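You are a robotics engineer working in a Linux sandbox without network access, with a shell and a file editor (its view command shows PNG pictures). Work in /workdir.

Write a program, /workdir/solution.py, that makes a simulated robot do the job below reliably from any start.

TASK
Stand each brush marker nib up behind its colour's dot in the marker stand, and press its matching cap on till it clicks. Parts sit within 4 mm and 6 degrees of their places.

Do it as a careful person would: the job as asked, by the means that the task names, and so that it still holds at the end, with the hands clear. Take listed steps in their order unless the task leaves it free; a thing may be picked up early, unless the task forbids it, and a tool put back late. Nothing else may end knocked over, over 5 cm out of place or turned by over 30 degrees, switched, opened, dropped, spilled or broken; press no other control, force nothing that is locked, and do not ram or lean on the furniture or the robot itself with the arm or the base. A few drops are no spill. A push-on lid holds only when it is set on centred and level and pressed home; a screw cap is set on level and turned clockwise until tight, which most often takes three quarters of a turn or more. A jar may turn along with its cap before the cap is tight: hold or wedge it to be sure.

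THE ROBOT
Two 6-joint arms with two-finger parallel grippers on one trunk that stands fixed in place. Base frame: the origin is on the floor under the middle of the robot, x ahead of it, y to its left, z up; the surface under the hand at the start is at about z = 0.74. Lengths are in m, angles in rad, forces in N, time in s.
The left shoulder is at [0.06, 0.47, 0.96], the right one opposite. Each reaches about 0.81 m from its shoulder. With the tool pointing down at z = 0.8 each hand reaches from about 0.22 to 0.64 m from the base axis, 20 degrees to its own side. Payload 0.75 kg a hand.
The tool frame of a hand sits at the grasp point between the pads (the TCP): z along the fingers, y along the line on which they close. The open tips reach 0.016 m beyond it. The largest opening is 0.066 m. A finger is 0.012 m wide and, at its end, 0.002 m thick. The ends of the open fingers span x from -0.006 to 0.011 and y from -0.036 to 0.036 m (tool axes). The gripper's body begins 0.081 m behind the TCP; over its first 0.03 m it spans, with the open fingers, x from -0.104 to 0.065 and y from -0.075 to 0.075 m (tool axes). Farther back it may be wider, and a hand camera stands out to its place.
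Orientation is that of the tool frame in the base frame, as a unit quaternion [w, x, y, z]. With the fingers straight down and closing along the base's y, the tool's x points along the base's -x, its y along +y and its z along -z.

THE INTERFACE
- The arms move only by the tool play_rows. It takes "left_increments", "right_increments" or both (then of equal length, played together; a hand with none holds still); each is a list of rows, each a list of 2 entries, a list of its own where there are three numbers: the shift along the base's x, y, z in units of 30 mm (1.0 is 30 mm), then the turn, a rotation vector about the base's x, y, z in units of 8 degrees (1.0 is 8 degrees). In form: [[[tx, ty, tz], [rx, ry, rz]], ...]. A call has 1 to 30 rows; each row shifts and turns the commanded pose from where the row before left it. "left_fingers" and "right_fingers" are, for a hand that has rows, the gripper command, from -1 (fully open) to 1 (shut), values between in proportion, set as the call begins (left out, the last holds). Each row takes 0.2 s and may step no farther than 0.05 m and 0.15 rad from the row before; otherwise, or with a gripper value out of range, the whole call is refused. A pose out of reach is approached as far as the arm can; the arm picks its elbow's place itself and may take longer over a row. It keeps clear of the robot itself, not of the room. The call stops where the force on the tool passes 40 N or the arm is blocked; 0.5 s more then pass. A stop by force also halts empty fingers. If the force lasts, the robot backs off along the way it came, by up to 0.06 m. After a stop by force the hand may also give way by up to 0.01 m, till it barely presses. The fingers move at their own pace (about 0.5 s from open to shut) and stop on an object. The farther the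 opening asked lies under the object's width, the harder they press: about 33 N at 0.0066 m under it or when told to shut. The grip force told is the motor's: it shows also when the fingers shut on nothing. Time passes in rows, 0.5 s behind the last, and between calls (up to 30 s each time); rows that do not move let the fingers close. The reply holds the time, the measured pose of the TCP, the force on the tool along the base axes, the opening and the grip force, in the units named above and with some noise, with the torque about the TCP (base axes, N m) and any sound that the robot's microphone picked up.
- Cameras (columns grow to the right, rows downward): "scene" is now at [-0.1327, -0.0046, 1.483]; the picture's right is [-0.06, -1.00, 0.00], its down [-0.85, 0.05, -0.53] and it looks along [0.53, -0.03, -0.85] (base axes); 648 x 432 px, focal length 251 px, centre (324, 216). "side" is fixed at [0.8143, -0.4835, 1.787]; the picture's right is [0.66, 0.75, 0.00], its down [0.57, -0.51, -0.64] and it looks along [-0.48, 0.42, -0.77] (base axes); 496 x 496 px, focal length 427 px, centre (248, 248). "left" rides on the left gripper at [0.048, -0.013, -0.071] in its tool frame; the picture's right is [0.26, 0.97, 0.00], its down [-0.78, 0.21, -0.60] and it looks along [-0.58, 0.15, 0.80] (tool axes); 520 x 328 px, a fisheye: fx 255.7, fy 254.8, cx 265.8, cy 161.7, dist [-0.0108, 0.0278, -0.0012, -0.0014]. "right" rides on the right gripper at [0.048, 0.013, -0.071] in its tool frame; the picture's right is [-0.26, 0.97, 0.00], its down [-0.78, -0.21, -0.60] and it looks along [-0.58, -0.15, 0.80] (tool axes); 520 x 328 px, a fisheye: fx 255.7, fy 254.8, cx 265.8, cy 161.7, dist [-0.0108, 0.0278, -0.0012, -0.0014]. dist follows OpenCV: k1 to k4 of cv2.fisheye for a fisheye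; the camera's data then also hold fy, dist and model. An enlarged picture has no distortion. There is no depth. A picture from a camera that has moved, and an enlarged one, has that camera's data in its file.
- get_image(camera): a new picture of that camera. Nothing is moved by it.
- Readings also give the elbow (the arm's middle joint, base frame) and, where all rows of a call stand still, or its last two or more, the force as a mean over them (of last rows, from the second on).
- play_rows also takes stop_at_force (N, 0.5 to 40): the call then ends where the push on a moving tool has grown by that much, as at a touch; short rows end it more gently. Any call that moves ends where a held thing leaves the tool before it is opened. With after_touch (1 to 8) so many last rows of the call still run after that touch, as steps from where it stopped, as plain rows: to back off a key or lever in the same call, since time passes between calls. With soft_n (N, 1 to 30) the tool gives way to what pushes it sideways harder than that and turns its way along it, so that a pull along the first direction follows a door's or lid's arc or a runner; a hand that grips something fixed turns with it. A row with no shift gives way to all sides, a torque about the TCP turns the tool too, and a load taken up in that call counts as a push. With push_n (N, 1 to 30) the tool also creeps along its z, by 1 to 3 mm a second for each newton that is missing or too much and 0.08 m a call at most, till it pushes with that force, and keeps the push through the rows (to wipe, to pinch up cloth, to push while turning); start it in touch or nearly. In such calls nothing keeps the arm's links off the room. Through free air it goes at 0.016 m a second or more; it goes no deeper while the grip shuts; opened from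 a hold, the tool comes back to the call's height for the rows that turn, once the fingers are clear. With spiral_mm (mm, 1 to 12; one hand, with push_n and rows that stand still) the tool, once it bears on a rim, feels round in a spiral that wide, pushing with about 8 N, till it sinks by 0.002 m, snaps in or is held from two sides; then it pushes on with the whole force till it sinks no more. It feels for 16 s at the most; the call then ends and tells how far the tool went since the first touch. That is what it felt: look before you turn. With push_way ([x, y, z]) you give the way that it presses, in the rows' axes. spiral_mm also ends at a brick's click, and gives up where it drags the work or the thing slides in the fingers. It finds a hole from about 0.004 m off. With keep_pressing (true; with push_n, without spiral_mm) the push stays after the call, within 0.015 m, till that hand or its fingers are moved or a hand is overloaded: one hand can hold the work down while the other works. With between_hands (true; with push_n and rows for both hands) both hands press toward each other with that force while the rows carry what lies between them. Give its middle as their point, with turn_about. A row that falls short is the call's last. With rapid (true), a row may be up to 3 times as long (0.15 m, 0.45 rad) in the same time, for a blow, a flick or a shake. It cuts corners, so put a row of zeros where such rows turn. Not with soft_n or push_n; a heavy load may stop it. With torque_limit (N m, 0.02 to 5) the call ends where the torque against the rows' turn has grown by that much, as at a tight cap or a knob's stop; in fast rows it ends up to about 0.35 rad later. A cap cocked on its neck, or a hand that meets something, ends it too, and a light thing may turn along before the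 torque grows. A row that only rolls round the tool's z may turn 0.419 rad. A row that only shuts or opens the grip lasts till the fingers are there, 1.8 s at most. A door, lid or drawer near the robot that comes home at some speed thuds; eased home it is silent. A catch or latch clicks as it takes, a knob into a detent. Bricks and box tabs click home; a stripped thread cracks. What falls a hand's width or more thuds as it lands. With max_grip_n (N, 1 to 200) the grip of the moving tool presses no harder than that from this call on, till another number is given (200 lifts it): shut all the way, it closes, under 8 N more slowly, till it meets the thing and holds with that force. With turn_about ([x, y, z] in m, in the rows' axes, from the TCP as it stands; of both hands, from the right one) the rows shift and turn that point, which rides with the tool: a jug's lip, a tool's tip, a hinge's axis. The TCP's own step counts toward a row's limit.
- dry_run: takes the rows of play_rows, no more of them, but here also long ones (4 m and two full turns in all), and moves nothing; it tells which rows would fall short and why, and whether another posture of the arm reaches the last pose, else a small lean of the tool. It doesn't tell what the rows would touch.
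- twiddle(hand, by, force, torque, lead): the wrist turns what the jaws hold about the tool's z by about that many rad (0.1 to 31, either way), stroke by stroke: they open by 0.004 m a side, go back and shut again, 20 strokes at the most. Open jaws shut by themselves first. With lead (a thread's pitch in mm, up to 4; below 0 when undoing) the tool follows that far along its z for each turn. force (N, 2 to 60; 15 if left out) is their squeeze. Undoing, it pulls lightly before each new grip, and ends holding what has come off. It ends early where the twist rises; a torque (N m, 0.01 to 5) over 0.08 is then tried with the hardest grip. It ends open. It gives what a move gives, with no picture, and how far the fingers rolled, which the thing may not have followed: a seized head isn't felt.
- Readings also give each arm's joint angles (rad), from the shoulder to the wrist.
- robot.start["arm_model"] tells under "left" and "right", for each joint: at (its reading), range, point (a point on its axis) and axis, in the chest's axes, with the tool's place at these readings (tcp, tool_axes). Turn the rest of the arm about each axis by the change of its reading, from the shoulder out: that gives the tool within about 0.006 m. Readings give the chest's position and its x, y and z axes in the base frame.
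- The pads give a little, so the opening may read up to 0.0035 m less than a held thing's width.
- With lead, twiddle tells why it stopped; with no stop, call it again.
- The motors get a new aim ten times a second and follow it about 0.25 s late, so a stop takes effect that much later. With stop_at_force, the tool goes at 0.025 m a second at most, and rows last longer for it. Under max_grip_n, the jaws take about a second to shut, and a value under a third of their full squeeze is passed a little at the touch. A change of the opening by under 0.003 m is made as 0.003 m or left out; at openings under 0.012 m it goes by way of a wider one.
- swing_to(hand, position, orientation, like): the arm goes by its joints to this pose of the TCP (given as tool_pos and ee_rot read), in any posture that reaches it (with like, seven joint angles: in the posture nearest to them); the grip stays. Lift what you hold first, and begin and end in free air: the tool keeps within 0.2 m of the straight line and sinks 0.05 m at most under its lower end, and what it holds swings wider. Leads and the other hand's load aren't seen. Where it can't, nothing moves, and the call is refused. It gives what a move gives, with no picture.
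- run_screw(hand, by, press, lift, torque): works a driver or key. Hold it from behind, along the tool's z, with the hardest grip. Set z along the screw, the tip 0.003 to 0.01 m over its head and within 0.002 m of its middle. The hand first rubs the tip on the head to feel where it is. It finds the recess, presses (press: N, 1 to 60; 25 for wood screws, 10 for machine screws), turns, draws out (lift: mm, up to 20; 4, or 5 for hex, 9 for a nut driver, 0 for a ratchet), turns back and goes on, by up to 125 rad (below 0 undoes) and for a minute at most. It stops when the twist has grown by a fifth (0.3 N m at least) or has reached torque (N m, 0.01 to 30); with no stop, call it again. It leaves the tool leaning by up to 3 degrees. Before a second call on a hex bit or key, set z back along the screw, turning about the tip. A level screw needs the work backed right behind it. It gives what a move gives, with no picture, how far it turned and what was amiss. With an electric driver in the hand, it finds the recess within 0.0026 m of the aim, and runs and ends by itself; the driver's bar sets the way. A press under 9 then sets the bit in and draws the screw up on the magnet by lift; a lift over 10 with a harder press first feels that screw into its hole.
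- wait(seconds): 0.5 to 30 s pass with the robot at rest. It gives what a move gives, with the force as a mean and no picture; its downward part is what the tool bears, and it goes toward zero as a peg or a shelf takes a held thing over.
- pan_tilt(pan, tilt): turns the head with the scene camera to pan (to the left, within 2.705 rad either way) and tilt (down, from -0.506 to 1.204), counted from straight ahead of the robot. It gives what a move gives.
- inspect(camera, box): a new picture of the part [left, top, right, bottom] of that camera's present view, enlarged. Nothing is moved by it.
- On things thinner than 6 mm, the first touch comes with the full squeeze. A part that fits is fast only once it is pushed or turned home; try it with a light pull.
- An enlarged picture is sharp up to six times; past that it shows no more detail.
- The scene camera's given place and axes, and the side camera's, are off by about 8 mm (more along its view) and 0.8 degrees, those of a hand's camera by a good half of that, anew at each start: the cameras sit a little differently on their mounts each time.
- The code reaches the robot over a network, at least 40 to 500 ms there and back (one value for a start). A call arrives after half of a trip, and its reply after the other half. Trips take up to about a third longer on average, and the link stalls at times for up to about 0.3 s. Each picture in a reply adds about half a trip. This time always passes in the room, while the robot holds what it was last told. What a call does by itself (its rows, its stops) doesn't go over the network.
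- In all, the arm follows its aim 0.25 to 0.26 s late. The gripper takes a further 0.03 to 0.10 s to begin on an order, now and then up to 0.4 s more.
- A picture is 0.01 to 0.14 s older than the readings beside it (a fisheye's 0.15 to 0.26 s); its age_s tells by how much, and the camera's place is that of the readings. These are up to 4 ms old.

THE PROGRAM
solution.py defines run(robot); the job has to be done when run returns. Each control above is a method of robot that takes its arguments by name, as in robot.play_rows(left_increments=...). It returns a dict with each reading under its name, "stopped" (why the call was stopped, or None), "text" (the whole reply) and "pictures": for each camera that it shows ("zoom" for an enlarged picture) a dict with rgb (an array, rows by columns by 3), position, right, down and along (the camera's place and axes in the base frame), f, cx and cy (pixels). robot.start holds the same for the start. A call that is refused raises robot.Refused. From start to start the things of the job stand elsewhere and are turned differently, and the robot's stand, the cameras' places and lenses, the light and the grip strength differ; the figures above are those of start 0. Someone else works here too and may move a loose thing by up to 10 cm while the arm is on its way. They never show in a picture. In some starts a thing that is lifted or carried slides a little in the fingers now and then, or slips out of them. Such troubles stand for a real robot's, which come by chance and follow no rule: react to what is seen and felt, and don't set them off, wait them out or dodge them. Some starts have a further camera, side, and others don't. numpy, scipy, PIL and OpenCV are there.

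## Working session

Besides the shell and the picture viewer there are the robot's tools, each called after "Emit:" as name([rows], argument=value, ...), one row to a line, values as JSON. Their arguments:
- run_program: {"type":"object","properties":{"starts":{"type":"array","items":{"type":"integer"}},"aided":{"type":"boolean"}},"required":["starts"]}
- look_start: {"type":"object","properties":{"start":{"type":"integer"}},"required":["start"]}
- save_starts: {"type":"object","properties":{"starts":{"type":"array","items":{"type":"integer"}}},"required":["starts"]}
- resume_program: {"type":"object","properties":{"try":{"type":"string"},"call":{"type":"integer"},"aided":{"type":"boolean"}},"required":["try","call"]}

Start 0 reads:
time: 0.0
left_tool_pos: [0.3583, 0.3206, 1.0303]
left_ee_rot: [-0.009, 0.0, 1.0, 0.004]
left_force: [-0.4, -0.6, -0.1]
left_moment: [-0.03, -0.02, 0.0]
left_finger_gap: 0.066
left_finger_force: 0.1
left_joint angles: [0.464, -0.066, 0.0, 1.749, 0.0, 1.48, 0.464]
left_elbow: [0.095, 0.4522, 1.2628]
right_tool_pos: [0.3492, -0.0454, 0.9729]
right_ee_rot: [-0.005, -0.004, 1.0, -0.01]
right_force: [-0.5, -0.5, -0.2]
right_moment: [0.0, -0.01, -0.01]
right_finger_gap: 0.066
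right_finger_force: 0.1
right_joint angles: [0.974, 0.597, 0.0, 0.981, -0.002, 1.587, 0.967]
right_elbow: [0.183, -0.29, 1.1748]
chest position: [0.0002, 0.0, 0.9599]
chest axes: [[1.0, 0.0, 0.0], [0.0, 1.0, 0.0], [0.0, 0.0, 1.0]]
head pan, tilt: [-0.061, 1.012]
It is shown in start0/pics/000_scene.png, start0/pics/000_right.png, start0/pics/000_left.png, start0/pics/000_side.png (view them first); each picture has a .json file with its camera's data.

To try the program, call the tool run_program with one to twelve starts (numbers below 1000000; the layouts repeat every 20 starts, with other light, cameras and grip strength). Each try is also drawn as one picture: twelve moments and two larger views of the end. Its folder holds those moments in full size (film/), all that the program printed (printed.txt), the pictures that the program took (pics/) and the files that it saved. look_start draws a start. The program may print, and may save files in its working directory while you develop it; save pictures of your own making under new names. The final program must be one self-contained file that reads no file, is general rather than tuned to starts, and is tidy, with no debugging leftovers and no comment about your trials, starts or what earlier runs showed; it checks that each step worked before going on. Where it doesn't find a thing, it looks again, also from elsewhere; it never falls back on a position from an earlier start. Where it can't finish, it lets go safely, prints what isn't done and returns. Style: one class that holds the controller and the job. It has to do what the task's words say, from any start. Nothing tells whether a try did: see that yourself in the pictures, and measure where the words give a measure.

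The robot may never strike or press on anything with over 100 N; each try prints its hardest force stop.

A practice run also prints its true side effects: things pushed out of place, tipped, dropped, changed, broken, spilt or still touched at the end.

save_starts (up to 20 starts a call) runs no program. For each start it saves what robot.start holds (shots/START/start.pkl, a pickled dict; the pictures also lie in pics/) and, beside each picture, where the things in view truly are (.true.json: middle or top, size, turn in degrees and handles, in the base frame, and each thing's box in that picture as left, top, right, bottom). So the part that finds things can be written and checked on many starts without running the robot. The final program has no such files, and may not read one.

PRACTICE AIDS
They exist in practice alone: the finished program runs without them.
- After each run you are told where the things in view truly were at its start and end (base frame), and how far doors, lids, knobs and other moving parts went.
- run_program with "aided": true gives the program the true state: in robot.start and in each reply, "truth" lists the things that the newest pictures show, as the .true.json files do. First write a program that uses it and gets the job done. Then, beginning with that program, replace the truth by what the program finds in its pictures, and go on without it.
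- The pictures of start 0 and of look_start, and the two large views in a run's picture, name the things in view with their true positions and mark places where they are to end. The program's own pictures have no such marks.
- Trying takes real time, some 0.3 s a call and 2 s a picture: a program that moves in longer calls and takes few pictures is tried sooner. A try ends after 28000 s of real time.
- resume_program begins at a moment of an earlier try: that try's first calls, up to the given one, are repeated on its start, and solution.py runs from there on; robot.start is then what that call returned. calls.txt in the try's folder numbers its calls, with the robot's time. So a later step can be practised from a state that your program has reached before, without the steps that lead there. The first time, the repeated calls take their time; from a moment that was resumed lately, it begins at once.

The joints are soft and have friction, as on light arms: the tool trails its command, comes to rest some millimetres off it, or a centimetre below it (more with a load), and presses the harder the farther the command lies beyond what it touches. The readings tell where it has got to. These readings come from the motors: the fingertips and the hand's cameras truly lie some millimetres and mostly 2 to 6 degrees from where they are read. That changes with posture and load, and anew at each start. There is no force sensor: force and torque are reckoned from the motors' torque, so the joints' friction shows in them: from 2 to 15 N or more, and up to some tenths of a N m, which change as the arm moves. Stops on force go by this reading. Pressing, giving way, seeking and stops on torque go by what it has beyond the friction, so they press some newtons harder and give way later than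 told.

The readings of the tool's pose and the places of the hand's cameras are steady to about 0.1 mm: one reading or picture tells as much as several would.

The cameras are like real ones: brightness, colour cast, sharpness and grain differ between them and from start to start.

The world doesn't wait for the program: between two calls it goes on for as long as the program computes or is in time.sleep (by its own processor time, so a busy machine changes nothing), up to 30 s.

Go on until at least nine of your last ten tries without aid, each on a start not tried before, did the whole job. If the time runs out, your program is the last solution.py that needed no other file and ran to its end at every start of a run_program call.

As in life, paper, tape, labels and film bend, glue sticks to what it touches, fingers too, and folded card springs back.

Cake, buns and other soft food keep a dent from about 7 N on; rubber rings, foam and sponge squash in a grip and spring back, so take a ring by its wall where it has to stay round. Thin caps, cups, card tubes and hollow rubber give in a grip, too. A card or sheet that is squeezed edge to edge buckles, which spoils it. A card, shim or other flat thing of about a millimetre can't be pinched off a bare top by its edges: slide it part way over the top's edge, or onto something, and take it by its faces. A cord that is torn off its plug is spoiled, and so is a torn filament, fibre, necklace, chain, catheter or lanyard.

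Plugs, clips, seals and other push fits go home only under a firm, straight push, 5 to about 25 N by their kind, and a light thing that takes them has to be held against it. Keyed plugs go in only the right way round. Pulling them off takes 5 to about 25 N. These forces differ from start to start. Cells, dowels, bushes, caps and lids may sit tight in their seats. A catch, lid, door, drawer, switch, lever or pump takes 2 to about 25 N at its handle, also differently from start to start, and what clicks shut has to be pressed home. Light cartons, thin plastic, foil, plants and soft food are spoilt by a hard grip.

```bash
cd /workdir; ls -laR . | head -50; cat start0/pics/*.json; nproc; free -g
```

```text
.:
total 16
drwxr-xr-x  4 agent agent 4096 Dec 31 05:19 .
drwxr-xr-x 22 root  root  4096 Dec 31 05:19 ..
drwxr-xr-x  2 agent agent 4096 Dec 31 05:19 pics
drwxr-xr-x  3 agent agent 4096 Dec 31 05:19 start0

./pics:
total 8
drwxr-xr-x 2 agent agent 4096 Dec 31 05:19 .
drwxr-xr-x 4 agent agent 4096 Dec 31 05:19 ..

./start0:
total 12
drwxr-xr-x 3 agent agent 4096 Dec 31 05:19 .
drwxr-xr-x 4 agent agent 4096 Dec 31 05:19 ..
drwxr-xr-x 2 agent agent 4096 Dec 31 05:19 pics

./start0/pics:
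total 1248
drwxr-xr-x 2 agent agent   4096 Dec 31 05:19 .
drwxr-xr-x 3 agent agent   4096 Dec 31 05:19 ..
-rw-r--r-- 1 agent agent    274 Jan  1  1970 000_left.json
-rw-r--r-- 1 agent agent 216298 Jan  1  1970 000_left.png
-rw-r--r-- 1 agent agent    279 Jan  1  1970 000_right.json
-rw-r--r-- 1 agent agent 226279 Jan  1  1970 000_right.png
-rw-r--r-- 1 agent agent    200 Jan  1  1970 000_scene.json
-rw-r--r-- 1 agent agent 381121 Jan  1  1970 000_scene.png
-rw-r--r-- 1 agent agent    197 Jan  1  1970 000_side.json
-rw-r--r-- 1 agent agent 418474 Jan  1  1970 000_side.png
{"position": [0.3126, 0.3069, 1.1017], "right": [-0.2577, 0.9661, 0.0132], "down": [0.7866, 0.2019, 0.5835], "along": [0.5611, 0.1607, -0.812], "f": 255.7, "cx": 265.8, "cy": 161.7, "fy": 254.8, "dist": [-0.0108, 0.0278, -0.0012, -0.0014], "model": "fisheye", "age_s": 0.24}{"position": [0.3015, -0.0318, 1.0433], "right": [0.2477, 0.9686, -0.0224], "down": [0.7838, -0.1867, 0.5923], "along": [0.5695, -0.1643, -0.8054], "f": 255.7, "cx": 265.8, "cy": 161.7, "fy": 254.8, "dist": [-0.0108, 0.0278, -0.0012, -0.0014], "model": "fisheye", "age_s": 0.192}{"position": [-0.1327, -0.0046, 1.483], "right": [-0.0617, -0.9981, 0.0], "down": [-0.8463, 0.0523, -0.5302], "along": [0.5292, -0.0327, -0.8479], "f": 251.0, "cx": 324.0, "cy": 216.0, "age_s": 0.045}{"position": [0.8143, -0.4835, 1.787], "right": [0.6641, 0.7477, 0.0], "down": [0.5747, -0.5104, -0.6397], "along": [-0.4783, 0.4248, -0.7686], "f": 426.6, "cx": 248.0, "cy": 248.0, "age_s": 0.046}2
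               total        used        free      shared  buff/cache   available
Mem:               3           0           3           0           0           3
Swap:              0           0           0
```

View /workdir/start0/pics/000_scene.png

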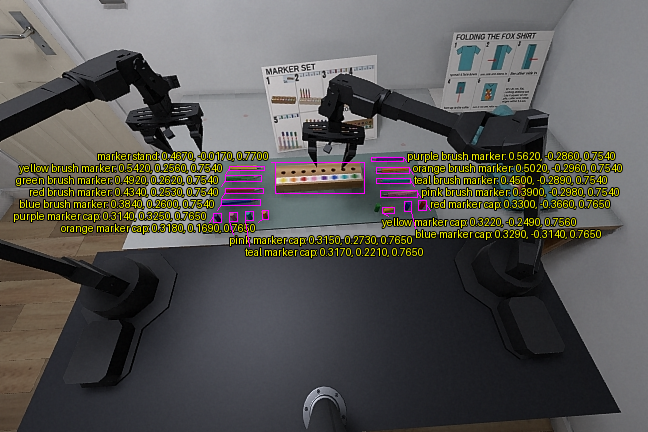

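View /workdir/start0/pics/000_right.png

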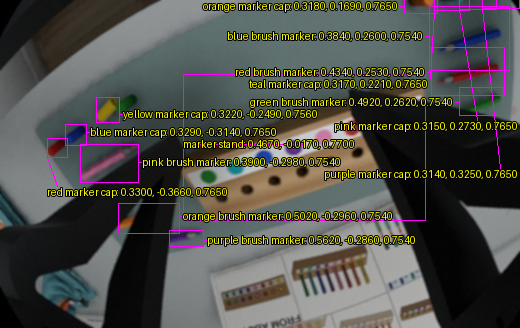

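View /workdir/start0/pics/000_left.png

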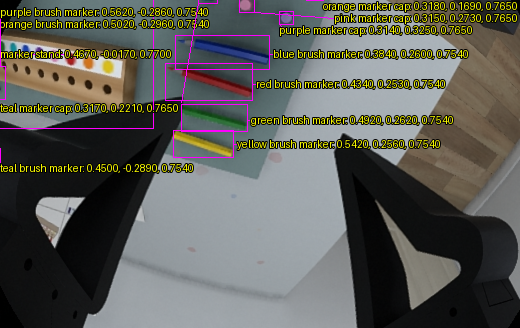

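View /workdir/start0/pics/000_side.png

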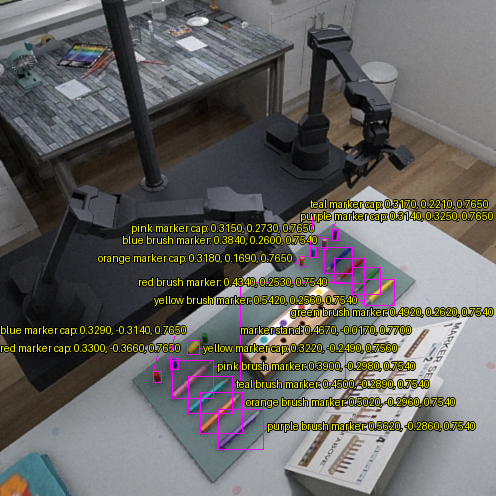

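Emit:
save_starts(starts=[0,1,2,3,4,5,6,7,8,9,10,11,12,13,14,15,16,17,18,19])

```text
shots/0: start.pkl, pics/000_scene.true.json, pics/000_right.true.json, pics/000_left.true.json, pics/000_side.true.json
shots/1: start.pkl, pics/000_scene.true.json, pics/000_right.true.json, pics/000_left.true.json, pics/000_side.true.json
shots/2: start.pkl, pics/000_scene.true.json, pics/000_right.true.json, pics/000_left.true.json, pics/000_side.true.json
shots/3: start.pkl, pics/000_scene.true.json, pics/000_right.true.json, pics/000_left.true.json, pics/000_side.true.json
shots/4: start.pkl, pics/000_scene.true.json, pics/000_right.true.json, pics/000_left.true.json, pics/000_side.true.json
shots/5: start.pkl, pics/000_scene.true.json, pics/000_right.true.json, pics/000_left.true.json, pics/000_side.true.json
shots/6: start.pkl, pics/000_scene.true.json, pics/000_right.true.json, pics/000_left.true.json, pics/000_side.true.json
shots/7: start.pkl, pics/000_scene.true.json, pics/000_right.true.json, pics/000_left.true.json, pics/000_side.true.json
shots/8: start.pkl, pics/000_scene.true.json, pics/000_right.true.json, pics/000_left.true.json, pics/000_side.true.json
shots/9: start.pkl, pics/000_scene.true.json, pics/000_right.true.json, pics/000_left.true.json, pics/000_side.true.json
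shots/10: start.pkl, pics/000_scene.true.json, pics/000_right.true.json, pics/000_left.true.json, pics/000_side.true.json
shots/11: start.pkl, pics/000_scene.true.json, pics/000_right.true.json, pics/000_left.true.json, pics/000_side.true.json
shots/12: start.pkl, pics/000_scene.true.json, pics/000_right.true.json, pics/000_left.true.json, pics/000_side.true.json
shots/13: start.pkl, pics/000_scene.true.json, pics/000_right.true.json, pics/000_left.true.json, pics/000_side.true.json
shots/14: start.pkl, pics/000_scene.true.json, pics/000_right.true.json, pics/000_left.true.json, pics/000_side.true.json
shots/15: start.pkl, pics/000_scene.true.json, pics/000_right.true.json, pics/000_left.true.json, pics/000_side.true.json
shots/16: start.pkl, pics/000_scene.true.json, pics/000_right.true.json, pics/000_left.true.json, pics/000_side.true.json
shots/17: start.pkl, pics/000_scene.true.json, pics/000_right.true.json, pics/000_left.true.json, pics/000_side.true.json
shots/18: start.pkl, pics/000_scene.true.json, pics/000_right.true.json, pics/000_left.true.json, pics/000_side.true.json
shots/19: start.pkl, pics/000_scene.true.json, pics/000_right.true.json, pics/000_left.true.json, pics/000_side.true.json
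```

```bash
cd /workdir; ls shots/0/pics; cat shots/0/pics/000_scene.true.json; python3 -c "
import pickle,pprint
d=pickle.load(open('shots/0/start.pkl','rb'))
for k,v in d.items():
    if k=='pictures':
        for c,p in v.items(): print(c,{a:(b if a!='rgb' else b.shape) for a,b in p.items()})
    else: print(k, ':', v)
"; python3 -V; pip list 2>/dev/null
```

```text
000_left.json
000_left.png
000_left.true.json
000_right.json
000_right.png
000_right.true.json
000_scene.json
000_scene.png
000_scene.true.json
000_side.json
000_side.png
000_side.true.json
{"time_s": 0.0, "things": [{"name": "marker stand", "centre": [0.467, -0.017, 0.77], "size": [0.31, 0.09, 0.044], "yaw": -89.0, "tilt": 0, "foot_top_z": [0.748, 0.792], "box": [275, 162, 364, 193]}, {"name": "yellow brush marker", "centre": [0.542, 0.256, 0.754], "size": [0.012, 0.014, 0.132], "yaw": 112.0, "tilt": 90, "foot_top_z": [0.748, 0.76], "box": [229, 166, 264, 170]}, {"name": "orange brush marker", "centre": [0.502, -0.296, 0.754], "size": [0.012, 0.014, 0.132], "yaw": 69.0, "tilt": 90, "foot_top_z": [0.748, 0.76], "box": [376, 167, 409, 173]}, {"name": "red brush marker", "centre": [0.434, 0.253, 0.754], "size": [0.012, 0.014, 0.132], "yaw": 113.0, "tilt": 90, "foot_top_z": [0.748, 0.76], "box": [225, 188, 263, 193]}, {"name": "pink brush marker", "centre": [0.39, -0.298, 0.754], "size": [0.012, 0.014, 0.132], "yaw": 71.0, "tilt": 90, "foot_top_z": [0.748, 0.76], "box": [380, 190, 417, 197]}, {"name": "purple brush marker", "centre": [0.562, -0.286, 0.754], "size": [0.012, 0.014, 0.132], "yaw": 66.0, "tilt": 90, "foot_top_z": [0.748, 0.76], "box": [371, 157, 403, 161]}, {"name": "blue brush marker", "centre": [0.384, 0.26, 0.754], "size": [0.012, 0.014, 0.132], "yaw": 117.0, "tilt": 90, "foot_top_z": [0.748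, 0.76], "box": [221, 199, 260, 205]}, {"name": "teal brush marker", "centre": [0.45, -0.289, 0.754], "size": [0.012, 0.014, 0.132], "yaw": 67.0, "tilt": 90, "foot_top_z": [0.748, 0.76], "box": [376, 178, 410, 183]}, {"name": "green brush marker", "centre": [0.492, 0.262, 0.754], "size": [0.012, 0.014, 0.132], "yaw": 115.0, "tilt": 90, "foot_top_z": [0.748, 0.76], "box": [225, 175, 261, 181]}, {"name": "yellow marker cap", "centre": [0.322, -0.249, 0.756], "size": [0.016, 0.016, 0.035], "yaw": -71.0, "tilt": 90, "foot_top_z": [0.748, 0.764], "box": [382, 207, 394, 213]}, {"name": "orange marker cap", "centre": [0.318, 0.169, 0.765], "size": [0.016, 0.016, 0.035], "yaw": 91.0, "tilt": 0, "foot_top_z": [0.748, 0.783], "box": [262, 210, 268, 219]}, {"name": "red marker cap", "centre": [0.33, -0.366, 0.765], "size": [0.016, 0.016, 0.035], "yaw": 91.0, "tilt": 0, "foot_top_z": [0.748, 0.783], "box": [418, 200, 426, 210]}, {"name": "pink marker cap", "centre": [0.315, 0.273, 0.765], "size": [0.016, 0.016, 0.035], "yaw": 91.0, "tilt": 0, "foot_top_z": [0.748, 0.783], "box": [229, 212, 237, 221]}, {"name": "purple marker cap", "centre": [0.314, 0.325, 0.765], "size": [0.016, 0.016, 0.035], "yaw": 91.0, "tilt": 0, "foot_top_z": [0.748, 0.783], "box": [213, 213, 221, 222]}, {"name": "blue marker cap", "centre": [0.329, -0.314, 0.765], "size": [0.016, 0.016, 0.035], "yaw": 91.0, "tilt": 0, "foot_top_z": [0.748, 0.783], "box": [404, 201, 411, 211]}, {"name": "teal marker cap", "centre": [0.317, 0.221, 0.765], "size": [0.016, 0.016, 0.035], "yaw": 91.0, "tilt": 0, "foot_top_z": [0.748, 0.783], "box": [245, 211, 253, 220]}]}stopped : None
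text : time: 0.0
left_tool_pos: [0.3583, 0.3206, 1.0303]
left_ee_rot: [-0.009, 0.0, 1.0, 0.004]
left_force: [-0.4, -0.6, -0.1]
left_moment: [-0.03, -0.02, 0.0]
left_finger_gap: 0.066
left_finger_force: 0.1
left_joint angles: [0.464, -0.066, 0.0, 1.749, 0.0, 1.48, 0.464]
left_elbow: [0.095, 0.4522, 1.2628]
right_tool_pos: [0.3492, -0.0454, 0.9729]
right_ee_rot: [-0.005, -0.004, 1.0, -0.01]
right_force: [-0.5, -0.5, -0.2]
right_moment: [0.0, -0.01, -0.01]
right_finger_gap: 0.066
right_finger_force: 0.1
right_joint angles: [0.974, 0.597, 0.0, 0.981, -0.002, 1.587, 0.967]
right_elbow: [0.183, -0.29, 1.1748]
chest position: [0.0002, 0.0, 0.9599]
chest axes: [[1.0, 0.0, 0.0], [0.0, 1.0, 0.0], [0.0, 0.0, 1.0]]
head pan, tilt: [-0.061, 1.012]
time : 0.0
left_tool_pos : [0.3583, 0.3206, 1.0303]
left_ee_rot : [-0.009, 0.0, 1.0, 0.004]
left_force : [-0.4, -0.6, -0.1]
left_moment : [-0.03, -0.02, 0.0]
left_finger_gap : 0.066
left_finger_force : 0.1
left_joint angles : [0.464, -0.066, 0.0, 1.749, 0.0, 1.48, 0.464]
left_elbow : [0.095, 0.4522, 1.2628]
right_tool_pos : [0.3492, -0.0454, 0.9729]
right_ee_rot : [-0.005, -0.004, 1.0, -0.01]
right_force : [-0.5, -0.5, -0.2]
right_moment : [0.0, -0.01, -0.01]
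right_finger_gap : 0.066
right_finger_force : 0.1
right_joint angles : [0.974, 0.597, 0.0, 0.981, -0.002, 1.587, 0.967]
right_elbow : [0.183, -0.29, 1.1748]
chest position : [0.0002, 0.0, 0.9599]
chest axes : [[1.0, 0.0, 0.0], [0.0, 1.0, 0.0], [0.0, 0.0, 1.0]]
head pan, tilt : [-0.061, 1.012]
scene {'position': array([-0.1327, -0.0046,  1.483 ]), 'right': array([-0.0617, -0.9981,  0.    ]), 'down': array([-0.8463,  0.0523, -0.5302]), 'along': array([ 0.5292, -0.0327, -0.8479]), 'f': 251.0, 'cx': 324.0, 'cy': 216.0, 'age_s': 0.045, 'rgb': (432, 648, 3)}
right {'position': array([ 0.3015, -0.0318,  1.0433]), 'right': array([ 0.2477,  0.9686, -0.0224]), 'down': array([ 0.7838, -0.1867,  0.5923]), 'along': array([ 0.5695, -0.1643, -0.8054]), 'f': 255.7, 'cx': 265.8, 'cy': 161.7, 'fy': 254.8, 'dist': array([-0.0108,  0.0278, -0.0012, -0.0014]), 'model': 'fisheye', 'age_s': 0.192, 'rgb': (328, 520, 3)}
left {'position': array([0.3126, 0.3069, 1.1017]), 'right': array([-0.2577,  0.9661,  0.0132]), 'down': array([0.7866, 0.2019, 0.5835]), 'along': array([ 0.5611,  0.1607, -0.812 ]), 'f': 255.7, 'cx': 265.8, 'cy': 161.7, 'fy': 254.8, 'dist': array([-0.0108,  0.0278, -0.0012, -0.0014]), 'model': 'fisheye', 'age_s': 0.24, 'rgb': (328, 520, 3)}
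side {'position': array([ 0.8143, -0.4835,  1.787 ]), 'right': array([0.6641, 0.7477, 0.    ]), 'down': array([ 0.5747, -0.5104, -0.6397]), 'along': array([-0.4783,  0.4248, -0.7686]), 'f': 426.6, 'cx': 248.0, 'cy': 248.0, 'age_s': 0.046, 'rgb': (496, 496, 3)}
arm_model : {'left': {'at': [0.46408, -0.06632, 0.0, 1.74812, 0.0, 1.48039, 0.46338], 'range': [[-3.05433, 3.05433], [-1.81514, 1.22173], [0.0, 0.0], [0.03491, 3.10669], [-3.05433, 3.05433], [-1.8326, 2.19911], [-3.05433, 3.05433]], 'point': [[0.06, 0.47, -0.048], [0.06, 0.47, 0.0], [0.06, 0.47, 0.0], [0.0954, 0.4523, 0.3033], [0.2731, 0.3633, 0.2811], [0.362, 0.3188, 0.27], [0.3601, 0.3198, 0.1653]], 'axis': [[0.0, 0.0, -1.0], [0.4476, 0.8942, 0.0], [0.0, 0.0, 0.0], [0.4476, 0.8942, 0.0], [-0.8887, 0.4448, 0.1109], [0.4476, 0.8942, 0.0001], [0.0184, -0.0093, 0.9998]], 'slides': [False, False, False, False, False, False, False], 'tcp': [0.3584, 0.3207, 0.0703], 'tool_axes': [[-0.9998, -0.0002, 0.0177], [0.0, 1.0, 0.0093], [-0.0177, 0.0093, -0.9998]]}, 'right': {'at': [0.97389, 0.5976, 0.0, 0.98018, -0.00262, 1.58616, 0.96621], 'range': [[-3.05433, 3.05433], [-1.81514, 1.22173], [0.0, 0.0], [0.03491, 3.10669], [-3.05433, 3.05433], [-1.8326, 2.19911], [-3.05433, 3.05433]], 'point': [[0.06, -0.47, -0.0481], [0.06, -0.47, 0.0], [0.06, -0.47, 0.0], [0.1825, -0.2897, 0.2145], [0.2949, -0.1243, 0.2131], [0.3512, -0.0416, 0.2125], [0.3501, -0.0436, 0.1077]], 'axis': [[0.0, 0.0, 1.0], [-0.8271, 0.5621, 0.0], [0.0, 0.0, 0.0], [-0.8271, 0.5621, 0.0], [0.5621, 0.8271, -0.0068], [-0.8271, 0.5621, -0.0026], [-0.0103, -0.0198, -0.9998]], 'slides': [False, False, False, False, False, False, False], 'tcp': [0.3492, -0.0455, 0.0128], 'tool_axes': [[-0.9999, -0.0067, 0.0097], [-0.0069, 0.9998, -0.0197], [-0.0095, -0.0198, -0.9998]]}}
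Python 3.13.15
```

View /workdir/shots/0/pics/000_scene.png

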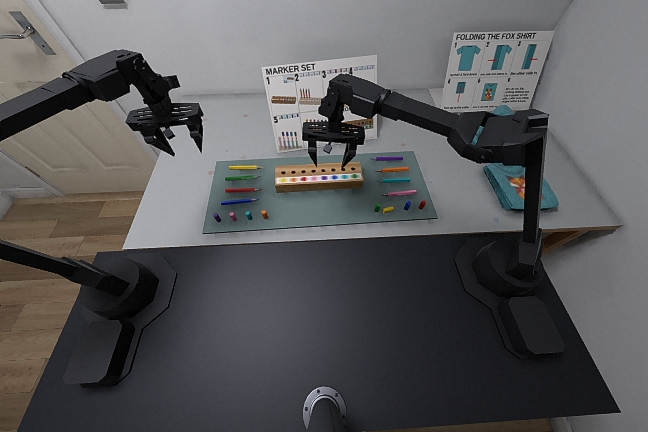

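View /workdir/shots/0/pics/000_right.png

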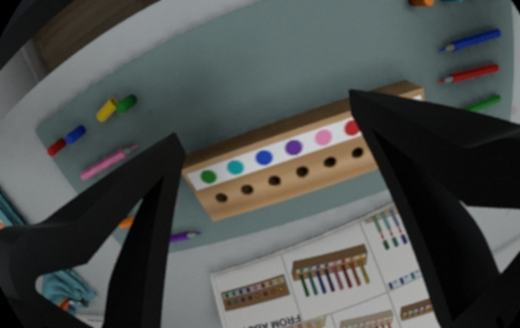

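```bash
cd /workdir; cat > /tmp/l.py <<'E'
import json,glob,pickle
for s in range(20):
    T={}
    for f in glob.glob(f'shots/{s}/pics/*.true.json'):
        for t in json.load(open(f))['things']: T[t['name']]=t
    d=pickle.load(open(f'shots/{s}/start.pkl','rb'))
    print('==',s,list(d['pictures']),d['left_tool_pos'],d['right_tool_pos'],d['head pan, tilt'],d['chest position'],d['pictures']['scene']['position'],d['pictures']['scene']['f'],d['pictures']['left']['f'],d['arm_model']['left']['point'][1])
    for n in sorted(T,key=lambda n:(n.split()[-1],T[n]['centre'][1]>0,T[n]['centre'][0] if 'brush' in n else T[n]['centre'][1])):
        t=T[n]; print('  ',n.ljust(22),t['centre'],t['size'],t['yaw'],t['tilt'],t['foot_top_z'],{k:v for k,v in t.items() if k not in('name','centre','size','yaw','tilt','foot_top_z','box')})
E
python3 /tmp/l.py | head -150
```

```text
== 0 ['scene', 'right', 'left', 'side'] [0.3583, 0.3206, 1.0303] [0.3492, -0.0454, 0.9729] [-0.061, 1.012] [0.0002, 0.0, 0.9599] [-0.1327 -0.0046  1.483 ] 251.0 255.7 [0.06, 0.47, 0.0]
   red marker cap         [0.33, -0.366, 0.765] [0.016, 0.016, 0.035] 91.0 0 [0.748, 0.783] {}
   blue marker cap        [0.329, -0.314, 0.765] [0.016, 0.016, 0.035] 91.0 0 [0.748, 0.783] {}
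   yellow marker cap      [0.322, -0.249, 0.756] [0.016, 0.016, 0.035] -71.0 90 [0.748, 0.764] {}
   orange marker cap      [0.318, 0.169, 0.765] [0.016, 0.016, 0.035] 91.0 0 [0.748, 0.783] {}
   teal marker cap        [0.317, 0.221, 0.765] [0.016, 0.016, 0.035] 91.0 0 [0.748, 0.783] {}
   pink marker cap        [0.315, 0.273, 0.765] [0.016, 0.016, 0.035] 91.0 0 [0.748, 0.783] {}
   purple marker cap      [0.314, 0.325, 0.765] [0.016, 0.016, 0.035] 91.0 0 [0.748, 0.783] {}
   pink brush marker      [0.39, -0.298, 0.754] [0.012, 0.014, 0.132] 71.0 90 [0.748, 0.76] {}
   teal brush marker      [0.45, -0.289, 0.754] [0.012, 0.014, 0.132] 67.0 90 [0.748, 0.76] {}
   orange brush marker    [0.502, -0.296, 0.754] [0.012, 0.014, 0.132] 69.0 90 [0.748, 0.76] {}
   purple brush marker    [0.562, -0.286, 0.754] [0.012, 0.014, 0.132] 66.0 90 [0.748, 0.76] {}
   blue brush marker      [0.384, 0.26, 0.754] [0.012, 0.014, 0.132] 117.0 90 [0.748, 0.76] {}
   red brush marker       [0.434, 0.253, 0.754] [0.012, 0.014, 0.132] 113.0 90 [0.748, 0.76] {}
   green brush marker     [0.492, 0.262, 0.754] [0.012, 0.014, 0.132] 115.0 90 [0.748, 0.76] {}
   yellow brush marker    [0.542, 0.256, 0.754] [0.012, 0.014, 0.132] 112.0 90 [0.748, 0.76] {}
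   marker stand           [0.467, -0.017, 0.77] [0.31, 0.09, 0.044] -89.0 0 [0.748, 0.792] {}
== 1 ['scene', 'right', 'left', 'side'] [0.4278, 0.316, 1.0273] [0.3482, -0.0521, 1.0259] [-0.192, 0.695] [-0.0, -0.0, 0.9602] [-0.1155 -0.0178  1.51  ] 264.2 255.7 [0.06, 0.47, 0.0]
   red marker cap         [0.37, -0.383, 0.765] [0.016, 0.016, 0.035] 89.0 0 [0.748, 0.783] {}
   blue marker cap        [0.371, -0.331, 0.765] [0.016, 0.016, 0.035] 89.0 0 [0.748, 0.783] {}
   yellow marker cap      [0.372, -0.279, 0.765] [0.016, 0.016, 0.035] 89.0 0 [0.748, 0.783] {}
   orange marker cap      [0.366, 0.17, 0.756] [0.016, 0.016, 0.035] -15.0 90 [0.748, 0.764] {}
   teal marker cap        [0.371, 0.21, 0.756] [0.016, 0.016, 0.035] -18.0 90 [0.748, 0.764] {}
   pink marker cap        [0.382, 0.257, 0.765] [0.016, 0.016, 0.035] 89.0 0 [0.748, 0.783] {}
   purple marker cap      [0.383, 0.309, 0.765] [0.016, 0.016, 0.035] 89.0 0 [0.748, 0.783] {}
   pink brush marker      [0.433, -0.317, 0.754] [0.012, 0.014, 0.132] 70.0 90 [0.748, 0.76] {}
   teal brush marker      [0.494, -0.31, 0.754] [0.012, 0.014, 0.132] 66.0 90 [0.748, 0.76] {}
   orange brush marker    [0.545, -0.319, 0.754] [0.012, 0.014, 0.132] 69.0 90 [0.748, 0.76] {}
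   purple brush marker    [0.605, -0.312, 0.754] [0.012, 0.014, 0.132] 65.0 90 [0.748, 0.76] {}
   blue brush marker      [0.45, 0.241, 0.754] [0.012, 0.014, 0.132] 114.0 90 [0.748, 0.76] {}
   red brush marker       [0.499, 0.232, 0.754] [0.012, 0.014, 0.132] 109.0 90 [0.748, 0.76] {}
   green brush marker     [0.558, 0.239, 0.754] [0.012, 0.014, 0.132] 112.0 90 [0.748, 0.76] {}
   yellow brush marker    [0.608, 0.23, 0.754] [0.012, 0.014, 0.132] 108.0 90 [0.748, 0.76] {}
   marker stand           [0.52, -0.031, 0.77] [0.31, 0.09, 0.044] 13.0 0 [0.748, 0.792] {}
== 2 ['scene', 'right', 'left', 'side'] [0.4284, 0.389, 1.0519] [0.2862, 0.0133, 0.9728] [-0.147, 0.906] [0.0, -0.0002, 0.96] [-0.1245 -0.0122  1.4892] 269.6 255.7 [0.06, 0.47, 0.0]
   red marker cap         [0.294, -0.337, 0.756] [0.016, 0.016, 0.035] 132.0 90 [0.748, 0.764] {}
   blue marker cap        [0.278, -0.287, 0.765] [0.016, 0.016, 0.035] 91.0 0 [0.748, 0.783] {}
   yellow marker cap      [0.278, -0.235, 0.765] [0.016, 0.016, 0.035] 91.0 0 [0.748, 0.783] {}
   orange marker cap      [0.272, 0.197, 0.765] [0.016, 0.016, 0.035] 91.0 0 [0.748, 0.783] {}
   teal marker cap        [0.288, 0.264, 0.756] [0.016, 0.016, 0.035] 155.0 90 [0.748, 0.764] {}
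   pink marker cap        [0.282, 0.319, 0.756] [0.016, 0.016, 0.035] -73.0 90 [0.748, 0.764] {}
   purple marker cap      [0.27, 0.353, 0.765] [0.016, 0.016, 0.035] 91.0 0 [0.748, 0.783] {}
   pink brush marker      [0.34, -0.272, 0.754] [0.012, 0.014, 0.132] 82.0 90 [0.748, 0.76] {}
   teal brush marker      [0.4, -0.263, 0.754] [0.012, 0.014, 0.132] 77.0 90 [0.748, 0.76] {}
   orange brush marker    [0.452, -0.27, 0.754] [0.012, 0.014, 0.132] 80.0 90 [0.748, 0.76] {}
   purple brush marker    [0.511, -0.261, 0.754] [0.012, 0.014, 0.132] 76.0 90 [0.748, 0.76] {}
   blue brush marker      [0.339, 0.287, 0.754] [0.012, 0.014, 0.132] 105.0 90 [0.748, 0.76] {}
   red brush marker       [0.388, 0.279, 0.754] [0.012, 0.014, 0.132] 101.0 90 [0.748, 0.76] {}
   green brush marker     [0.447, 0.288, 0.754] [0.012, 0.014, 0.132] 103.0 90 [0.748, 0.76] {}
   yellow brush marker    [0.497, 0.281, 0.754] [0.012, 0.014, 0.132] 100.0 90 [0.748, 0.76] {}
   marker stand           [0.403, 0.006, 0.77] [0.31, 0.09, 0.044] 123.0 0 [0.748, 0.792] {}
== 3 ['scene', 'right', 'left', 'side'] [0.4327, 0.3661, 1.0712] [0.3487, -0.0488, 1.0231] [0.005, 1.178] [-0.0, -0.0001, 0.9599] [-1.4550e-01  3.0000e-04  1.4717e+00] 256.0 255.7 [0.06, 0.47, 0.0]
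   red marker cap         [0.291, -0.356, 0.756] [0.016, 0.016, 0.035] -31.0 90 [0.748, 0.764] {}
   blue marker cap        [0.274, -0.308, 0.765] [0.016, 0.016, 0.035] 91.0 0 [0.748, 0.783] {}
   yellow marker cap      [0.273, -0.256, 0.765] [0.016, 0.016, 0.035] 91.0 0 [0.748, 0.783] {}
   orange marker cap      [0.265, 0.176, 0.765] [0.016, 0.016, 0.035] 91.0 0 [0.748, 0.783] {}
   teal marker cap        [0.264, 0.228, 0.765] [0.016, 0.016, 0.035] 91.0 0 [0.748, 0.783] {}
   pink marker cap        [0.28, 0.26, 0.756] [0.016, 0.016, 0.035] -22.0 90 [0.748, 0.764] {}
   purple marker cap      [0.262, 0.332, 0.765] [0.016, 0.016, 0.035] 91.0 0 [0.748, 0.783] {}
   pink brush marker      [0.336, -0.292, 0.754] [0.012, 0.014, 0.132] 75.0 90 [0.748, 0.76] {}
   teal brush marker      [0.396, -0.283, 0.754] [0.012, 0.014, 0.132] 71.0 90 [0.748, 0.76] {}
   orange brush marker    [0.448, -0.29, 0.754] [0.012, 0.014, 0.132] 73.0 90 [0.748, 0.76] {}
   purple brush marker    [0.507, -0.281, 0.754] [0.012, 0.014, 0.132] 70.0 90 [0.748, 0.76] {}
   blue brush marker      [0.332, 0.266, 0.754] [0.012, 0.014, 0.132] 114.0 90 [0.748, 0.76] {}
   red brush marker       [0.381, 0.259, 0.754] [0.012, 0.014, 0.132] 109.0 90 [0.748, 0.76] {}
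   green brush marker     [0.44, 0.268, 0.754] [0.012, 0.014, 0.132] 112.0 90 [0.748, 0.76] {}
   yellow brush marker    [0.49, 0.261, 0.754] [0.012, 0.014, 0.132] 108.0 90 [0.748, 0.76] {}
   marker stand           [0.408, 0.004, 0.77] [0.31, 0.09, 0.044] -107.0 0 [0.748, 0.792] {}
== 4 ['scene', 'right', 'left', 'side'] [0.3692, 0.3531, 1.0585] [0.3496, -0.0331, 1.0104] [-0.119, 0.798] [0.0, 0.0001, 0.96] [-0.1196 -0.0105  1.5005] 269.3 255.7 [0.06, 0.47, 0.0]
   red marker cap         [0.317, -0.357, 0.756] [0.016, 0.016, 0.035] 148.0 90 [0.748, 0.764] {}
   blue marker cap        [0.322, -0.296, 0.765] [0.016, 0.016, 0.035] 91.0 0 [0.748, 0.783] {}
   yellow marker cap      [0.322, -0.224, 0.756] [0.016, 0.016, 0.035] 21.0 90 [0.748, 0.764] {}
   orange marker cap      [0.303, 0.2, 0.756] [0.016, 0.016, 0.035] 119.0 90 [0.748, 0.764] {}
   teal marker cap        [0.313, 0.24, 0.765] [0.016, 0.016, 0.035] 91.0 0 [0.748, 0.783] {}
   pink marker cap        [0.312, 0.292, 0.765] [0.016, 0.016, 0.035] 91.0 0 [0.748, 0.783] {}
   purple marker cap      [0.292, 0.362, 0.756] [0.016, 0.016, 0.035] -89.0 90 [0.748, 0.764] {}
   pink brush marker      [0.384, -0.279, 0.754] [0.012, 0.014, 0.132] 71.0 90 [0.748, 0.76] {}
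   teal brush marker      [0.444, -0.27, 0.754] [0.012, 0.014, 0.132] 66.0 90 [0.748, 0.76] {}
   orange brush marker    [0.496, -0.277, 0.754] [0.012, 0.014, 0.132] 69.0 90 [0.748, 0.76] {}
   purple brush marker    [0.555, -0.268, 0.754] [0.012, 0.014, 0.132] 66.0 90 [0.748, 0.76] {}
   blue brush marker      [0.38, 0.279, 0.754] [0.012, 0.014, 0.132] 117.0 90 [0.748, 0.76] {}
   red brush marker       [0.43, 0.272, 0.754] [0.012, 0.014, 0.132] 112.0 90 [0.748, 0.76] {}
   green brush marker     [0.488, 0.281, 0.754] [0.012, 0.014, 0.132] 115.0 90 [0.748, 0.76] {}
   yellow brush marker    [0.539, 0.274, 0.754] [0.012, 0.014, 0.132] 111.0 90 [0.748, 0.76] {}
   marker stand           [0.462, 0.001, 0.77] [0.31, 0.09, 0.044] -89.0 0 [0.748, 0.792] {}
== 5 ['scene', 'right', 'left', 'side'] [0.3328, 0.2538, 1.0634] [0.3498, -0.028, 0.9727] [0.237, 0.759] [-0.0001, -0.0001, 0.9599] [-0.1194  0.0211  1.5041] 256.7 255.7 [0.06, 0.47, 0.0]
   red marker cap         [0.414, -0.295, 0.765] [0.016, 0.016, 0.035] 91.0 0 [0.748, 0.783] {}
   blue marker cap        [0.413, -0.243, 0.765] [0.016, 0.016, 0.035] 91.0 0 [0.748, 0.783] {}
   yellow marker cap      [0.413, -0.191, 0.765] [0.016, 0.016, 0.035] 91.0 0 [0.748, 0.783] {}
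   orange marker cap      [0.408, 0.241, 0.765] [0.016, 0.016, 0.035] 91.0 0 [0.748, 0.783] {}
   teal marker cap        [0.408, 0.293, 0.765] [0.016, 0.016, 0.035] 91.0 0 [0.748, 0.783] {}
   pink marker cap        [0.417, 0.334, 0.756] [0.016, 0.016, 0.035] 74.0 90 [0.748, 0.764] {}
   purple marker cap      [0.406, 0.397, 0.765] [0.016, 0.016, 0.035] 91.0 0 [0.748, 0.783] {}
   pink brush marker      [0.475, -0.228, 0.754] [0.012, 0.014, 0.132] 81.0 90 [0.748, 0.76] {}
   teal brush marker      [0.535, -0.219, 0.754] [0.012, 0.014, 0.132] 75.0 90 [0.748, 0.76] {}
   orange brush marker    [0.587, -0.227, 0.754] [0.012, 0.014, 0.132] 79.0 90 [0.748, 0.76] {}
   purple brush marker    [0.647, -0.218, 0.754] [0.012, 0.014, 0.132] 74.0 90 [0.748, 0.76] {}
   blue brush marker      [0.476, 0.33, 0.754] [0.012, 0.014, 0.132] 104.0 90 [0.748, 0.76] {}
   red brush marker       [0.525, 0.323, 0.754] [0.012, 0.014, 0.132] 99.0 90 [0.748, 0.76] {}
   green brush marker     [0.583, 0.332, 0.754] [0.012, 0.014, 0.132] 102.0 90 [0.748, 0.76] {}
   yellow brush marker    [0.634, 0.324, 0.754] [0.012, 0.014, 0.132] 99.0 90 [0.748, 0.76] {}
   marker stand           [0.54, 0.004, 0.77] [0.31, 0.09, 0.044] -3.0 0 [0.748, 0.792] {}
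== 6 ['scene', 'right', 'left', 'side'] [0.3729, 0.3598, 1.0011] [0.3498, -0.022, 0.9726] [0.138, 0.881] [0.0001, -0.0, 0.96] [-0.1246  0.0113  1.4934] 307.2 255.7 [0.06, 0.47, 0.0]
   red marker cap         [0.348, -0.296, 0.756] [0.016, 0.016, 0.035] 83.0 90 [0.748, 0.764] {}
   blue marker cap        [0.362, -0.226, 0.765] [0.016, 0.016, 0.035] 89.0 0 [0.748, 0.783] {}
   yellow marker cap      [0.363, -0.174, 0.765] [0.016, 0.016, 0.035] 89.0 0 [0.748, 0.783] {}
   orange marker cap      [0.354, 0.269, 0.756] [0.016, 0.016, 0.035] -30.0 90 [0.748, 0.764] {}
   teal marker cap        [0.37, 0.31, 0.765] [0.016, 0.016, 0.035] 89.0 0 [0.748, 0.783] {}
   pink marker cap        [0.37, 0.362, 0.765] [0.016, 0.016, 0.035] 89.0 0 [0.748, 0.783] {}
   purple marker cap      [0.371, 0.414, 0.765] [0.016, 0.016, 0.035] 89.0 0 [0.748, 0.783] {}
   pink brush marker      [0.424, -0.212, 0.754] [0.012, 0.014, 0.132] 80.0 90 [0.748, 0.76] {}
   teal brush marker      [0.485, -0.205, 0.754] [0.012, 0.014, 0.132] 75.0 90 [0.748, 0.76] {}
   orange brush marker    [0.536, -0.214, 0.754] [0.012, 0.014, 0.132] 78.0 90 [0.748, 0.76] {}
   purple brush marker    [0.596, -0.206, 0.754] [0.012, 0.014, 0.132] 74.0 90 [0.748, 0.76] {}
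   blue brush marker      [0.439, 0.346, 0.754] [0.012, 0.014, 0.132] 103.0 90 [0.748, 0.76] {}
   red brush marker       [0.488, 0.337, 0.754] [0.012, 0.014, 0.132] 98.0 90 [0.748, 0.76] {}
   green brush marker     [0.546, 0.344, 0.754] [0.012, 0.014, 0.132] 101.0 90 [0.748, 0.76] {}
   yellow brush marker    [0.597, 0.336, 0.754] [0.012, 0.014, 0.132] 97.0 90 [0.748, 0.76] {}
   marker stand           [0.495, 0.033, 0.77] [0.31, 0.09, 0.044] 38.0 0 [0.748, 0.792] {}
== 7 ['scene', 'right', 'left', 'side'] [0.3097, 0.1713, 1.0681] [0.3445, -0.0729, 1.0324] [-0.019, 1.019] [-0.0, -0.0002, 0.9599] [-0.1331 -0.0015  1.4825] 316.6 255.7 [0.06, 0.47, 0.0]
   red marker cap         [0.381, -0.396, 0.765] [0.016, 0.016, 0.035] 92.0 0 [0.748, 0.783] {}
   blue marker cap        [0.38, -0.344, 0.765] [0.016, 0.016, 0.035] 92.0 0 [0.748, 0.783] {}
   yellow marker cap      [0.378, -0.292, 0.765] [0.016, 0.016, 0.035] 92.0 0 [0.748, 0.783] {}
   orange marker cap      [0.382, 0.151, 0.756] [0.016, 0.016, 0.035] 112.0 90 [0.748, 0.764] {}
   teal marker cap        [0.363, 0.192, 0.765] [0.016, 0.016, 0.035] 92.0 0 [0.748, 0.783] {}
   pink marker cap        [0.362, 0.244, 0.765] [0.016, 0.016, 0.035] 92.0 0 [0.748, 0.783] {}
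   purple marker cap      [0.36, 0.296, 0.765] [0.016, 0.016, 0.035] 92.0 0 [0.748, 0.783] {}
   pink brush marker      [0.441, -0.327, 0.754] [0.012, 0.014, 0.132] 71.0 90 [0.748, 0.76] {}
   teal brush marker      [0.501, -0.317, 0.754] [0.012, 0.014, 0.132] 67.0 90 [0.748, 0.76] {}
   orange brush marker    [0.553, -0.324, 0.754] [0.012, 0.014, 0.132] 69.0 90 [0.748, 0.76] {}
   purple brush marker    [0.612, -0.314, 0.754] [0.012, 0.014, 0.132] 66.0 90 [0.748, 0.76] {}
   blue brush marker      [0.43, 0.231, 0.754] [0.012, 0.014, 0.132] 117.0 90 [0.748, 0.76] {}
   red brush marker       [0.48, 0.224, 0.754] [0.012, 0.014, 0.132] 113.0 90 [0.748, 0.76] {}
   green brush marker     [0.538, 0.234, 0.754] [0.012, 0.014, 0.132] 116.0 90 [0.748, 0.76] {}
   yellow brush marker    [0.589, 0.228, 0.754] [0.012, 0.014, 0.132] 112.0 90 [0.748, 0.76] {}
   marker stand           [0.516, -0.046, 0.77] [0.31, 0.09, 0.044] -88.0 0 [0.748, 0.792] {}
== 8 ['scene', 'right', 'left', 'side'] [0.3679, 0.1981, 1.0018] [0.3435, -0.0751, 0.9741] [0.035, 1.126] [0.0001, 0.0, 0.9602] [-0.1413  0.0023  1.475 ] 268.8 255.7 [0.06, 0.47, 0.0]
   red marker cap         [0.292, -0.404, 0.756] [0.016, 0.016, 0.035] -174.0 90 [0.748, 0.764] {}
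   blue marker cap        [0.273, -0.344, 0.765] [0.016, 0.016, 0.035] 90.0 0 [0.748, 0.783] {}
   yellow marker cap      [0.273, -0.292, 0.765] [0.016, 0.016, 0.035] 90.0 0 [0.748, 0.783] {}
   orange marker cap      [0.273, 0.14, 0.765] [0.016, 0.016, 0.035] 90.0 0 [0.748, 0.783] {}
   teal marker cap        [0.292, 0.196, 0.756] [0.016, 0.016, 0.035] -173.0 90 [0.748, 0.764] {}
   pink marker cap        [0.291, 0.241, 0.756] [0.016, 0.016, 0.035] -25.0 90 [0.748, 0.764] {}
   purple marker cap      [0.28, 0.278, 0.756] [0.016, 0.016, 0.035] -141.0 90 [0.748, 0.764] {}
   pink brush marker      [0.335, -0.329, 0.754] [0.012, 0.014, 0.132] 65.0 90 [0.748, 0.76] {}
   teal brush marker      [0.395, -0.321, 0.754] [0.012, 0.014, 0.132] 61.0 90 [0.748, 0.76] {}
   orange brush marker    [0.447, -0.329, 0.754] [0.012, 0.014, 0.132] 63.0 90 [0.748, 0.76] {}
   purple brush marker    [0.506, -0.321, 0.754] [0.012, 0.014, 0.132] 60.0 90 [0.748, 0.76] {}
   blue brush marker      [0.341, 0.229, 0.754] [0.012, 0.014, 0.132] 114.0 90 [0.748, 0.76] {}
   red brush marker       [0.391, 0.221, 0.754] [0.012, 0.014, 0.132] 111.0 90 [0.748, 0.76] {}Traceback (most recent call last):
  File "/tmp/l.py", line 9, in <module>
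    t=T[n]; print('  ',n.ljust(22),t['centre'],t['size'],t['yaw'],t['tilt'],t['foot_top_z'],{k:v for k,v in t.items() if k not in('name','centre','size','yaw','tilt','foot_top_z','box')})
            ~~~~~^^^^^^^^^^^^^^^^^^^^^^^^^^^^^^^^^^^^^^^^^^^^^^^^^^^^^^^^^^^^^^^^^^^^^^^^^^^^^^^^^^^^^^^^^^^^^^^^^^^^^^^^^^^^^^^^^^^^^^^^^^^^^^^^^^^^^^^^^^^^^^^^^^^^^^^^^^^^^^^^^^^^^^^^^^
BrokenPipeError: [Errno 32] Broken pipe
```

```bash
cd /workdir; python3 -c "
from PIL import Image
W=Image.new('RGB',(648*3,432*3))
for i in range(9):
    W.paste(Image.open(f'shots/{i+1}/pics/000_scene.png'),(648*(i%3),432*(i//3)))
W.save('/tmp/a.png')
import cv2,scipy,numpy;print(cv2.__version__,scipy.__version__,numpy.__version__)
"; python3 -c "import mujoco" ; python3 -c "import matplotlib"; python3 -c "import torch"; python3 -c "import sklearn"; which gcc g++ cc
```

```text
4.12.0 1.16.1 2.3.5Traceback (most recent call last):
  File "<string>", line 1, in <module>
    import matplotlib
ModuleNotFoundError: No module named 'matplotlib'
Traceback (most recent call last):
  File "<string>", line 1, in <module>
    import torch
ModuleNotFoundError: No module named 'torch'
Traceback (most recent call last):
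  File "<string>", line 1, in <module>
    import sklearn
ModuleNotFoundError: No module named 'sklearn'
which: no gcc in (/usr/local/sbin:/usr/local/bin:/usr/sbin:/usr/bin:/sbin:/bin)
which: no g++ in (/usr/local/sbin:/usr/local/bin:/usr/sbin:/usr/bin:/sbin:/bin)
which: no cc in (/usr/local/sbin:/usr/local/bin:/usr/sbin:/usr/bin:/sbin:/bin)
```

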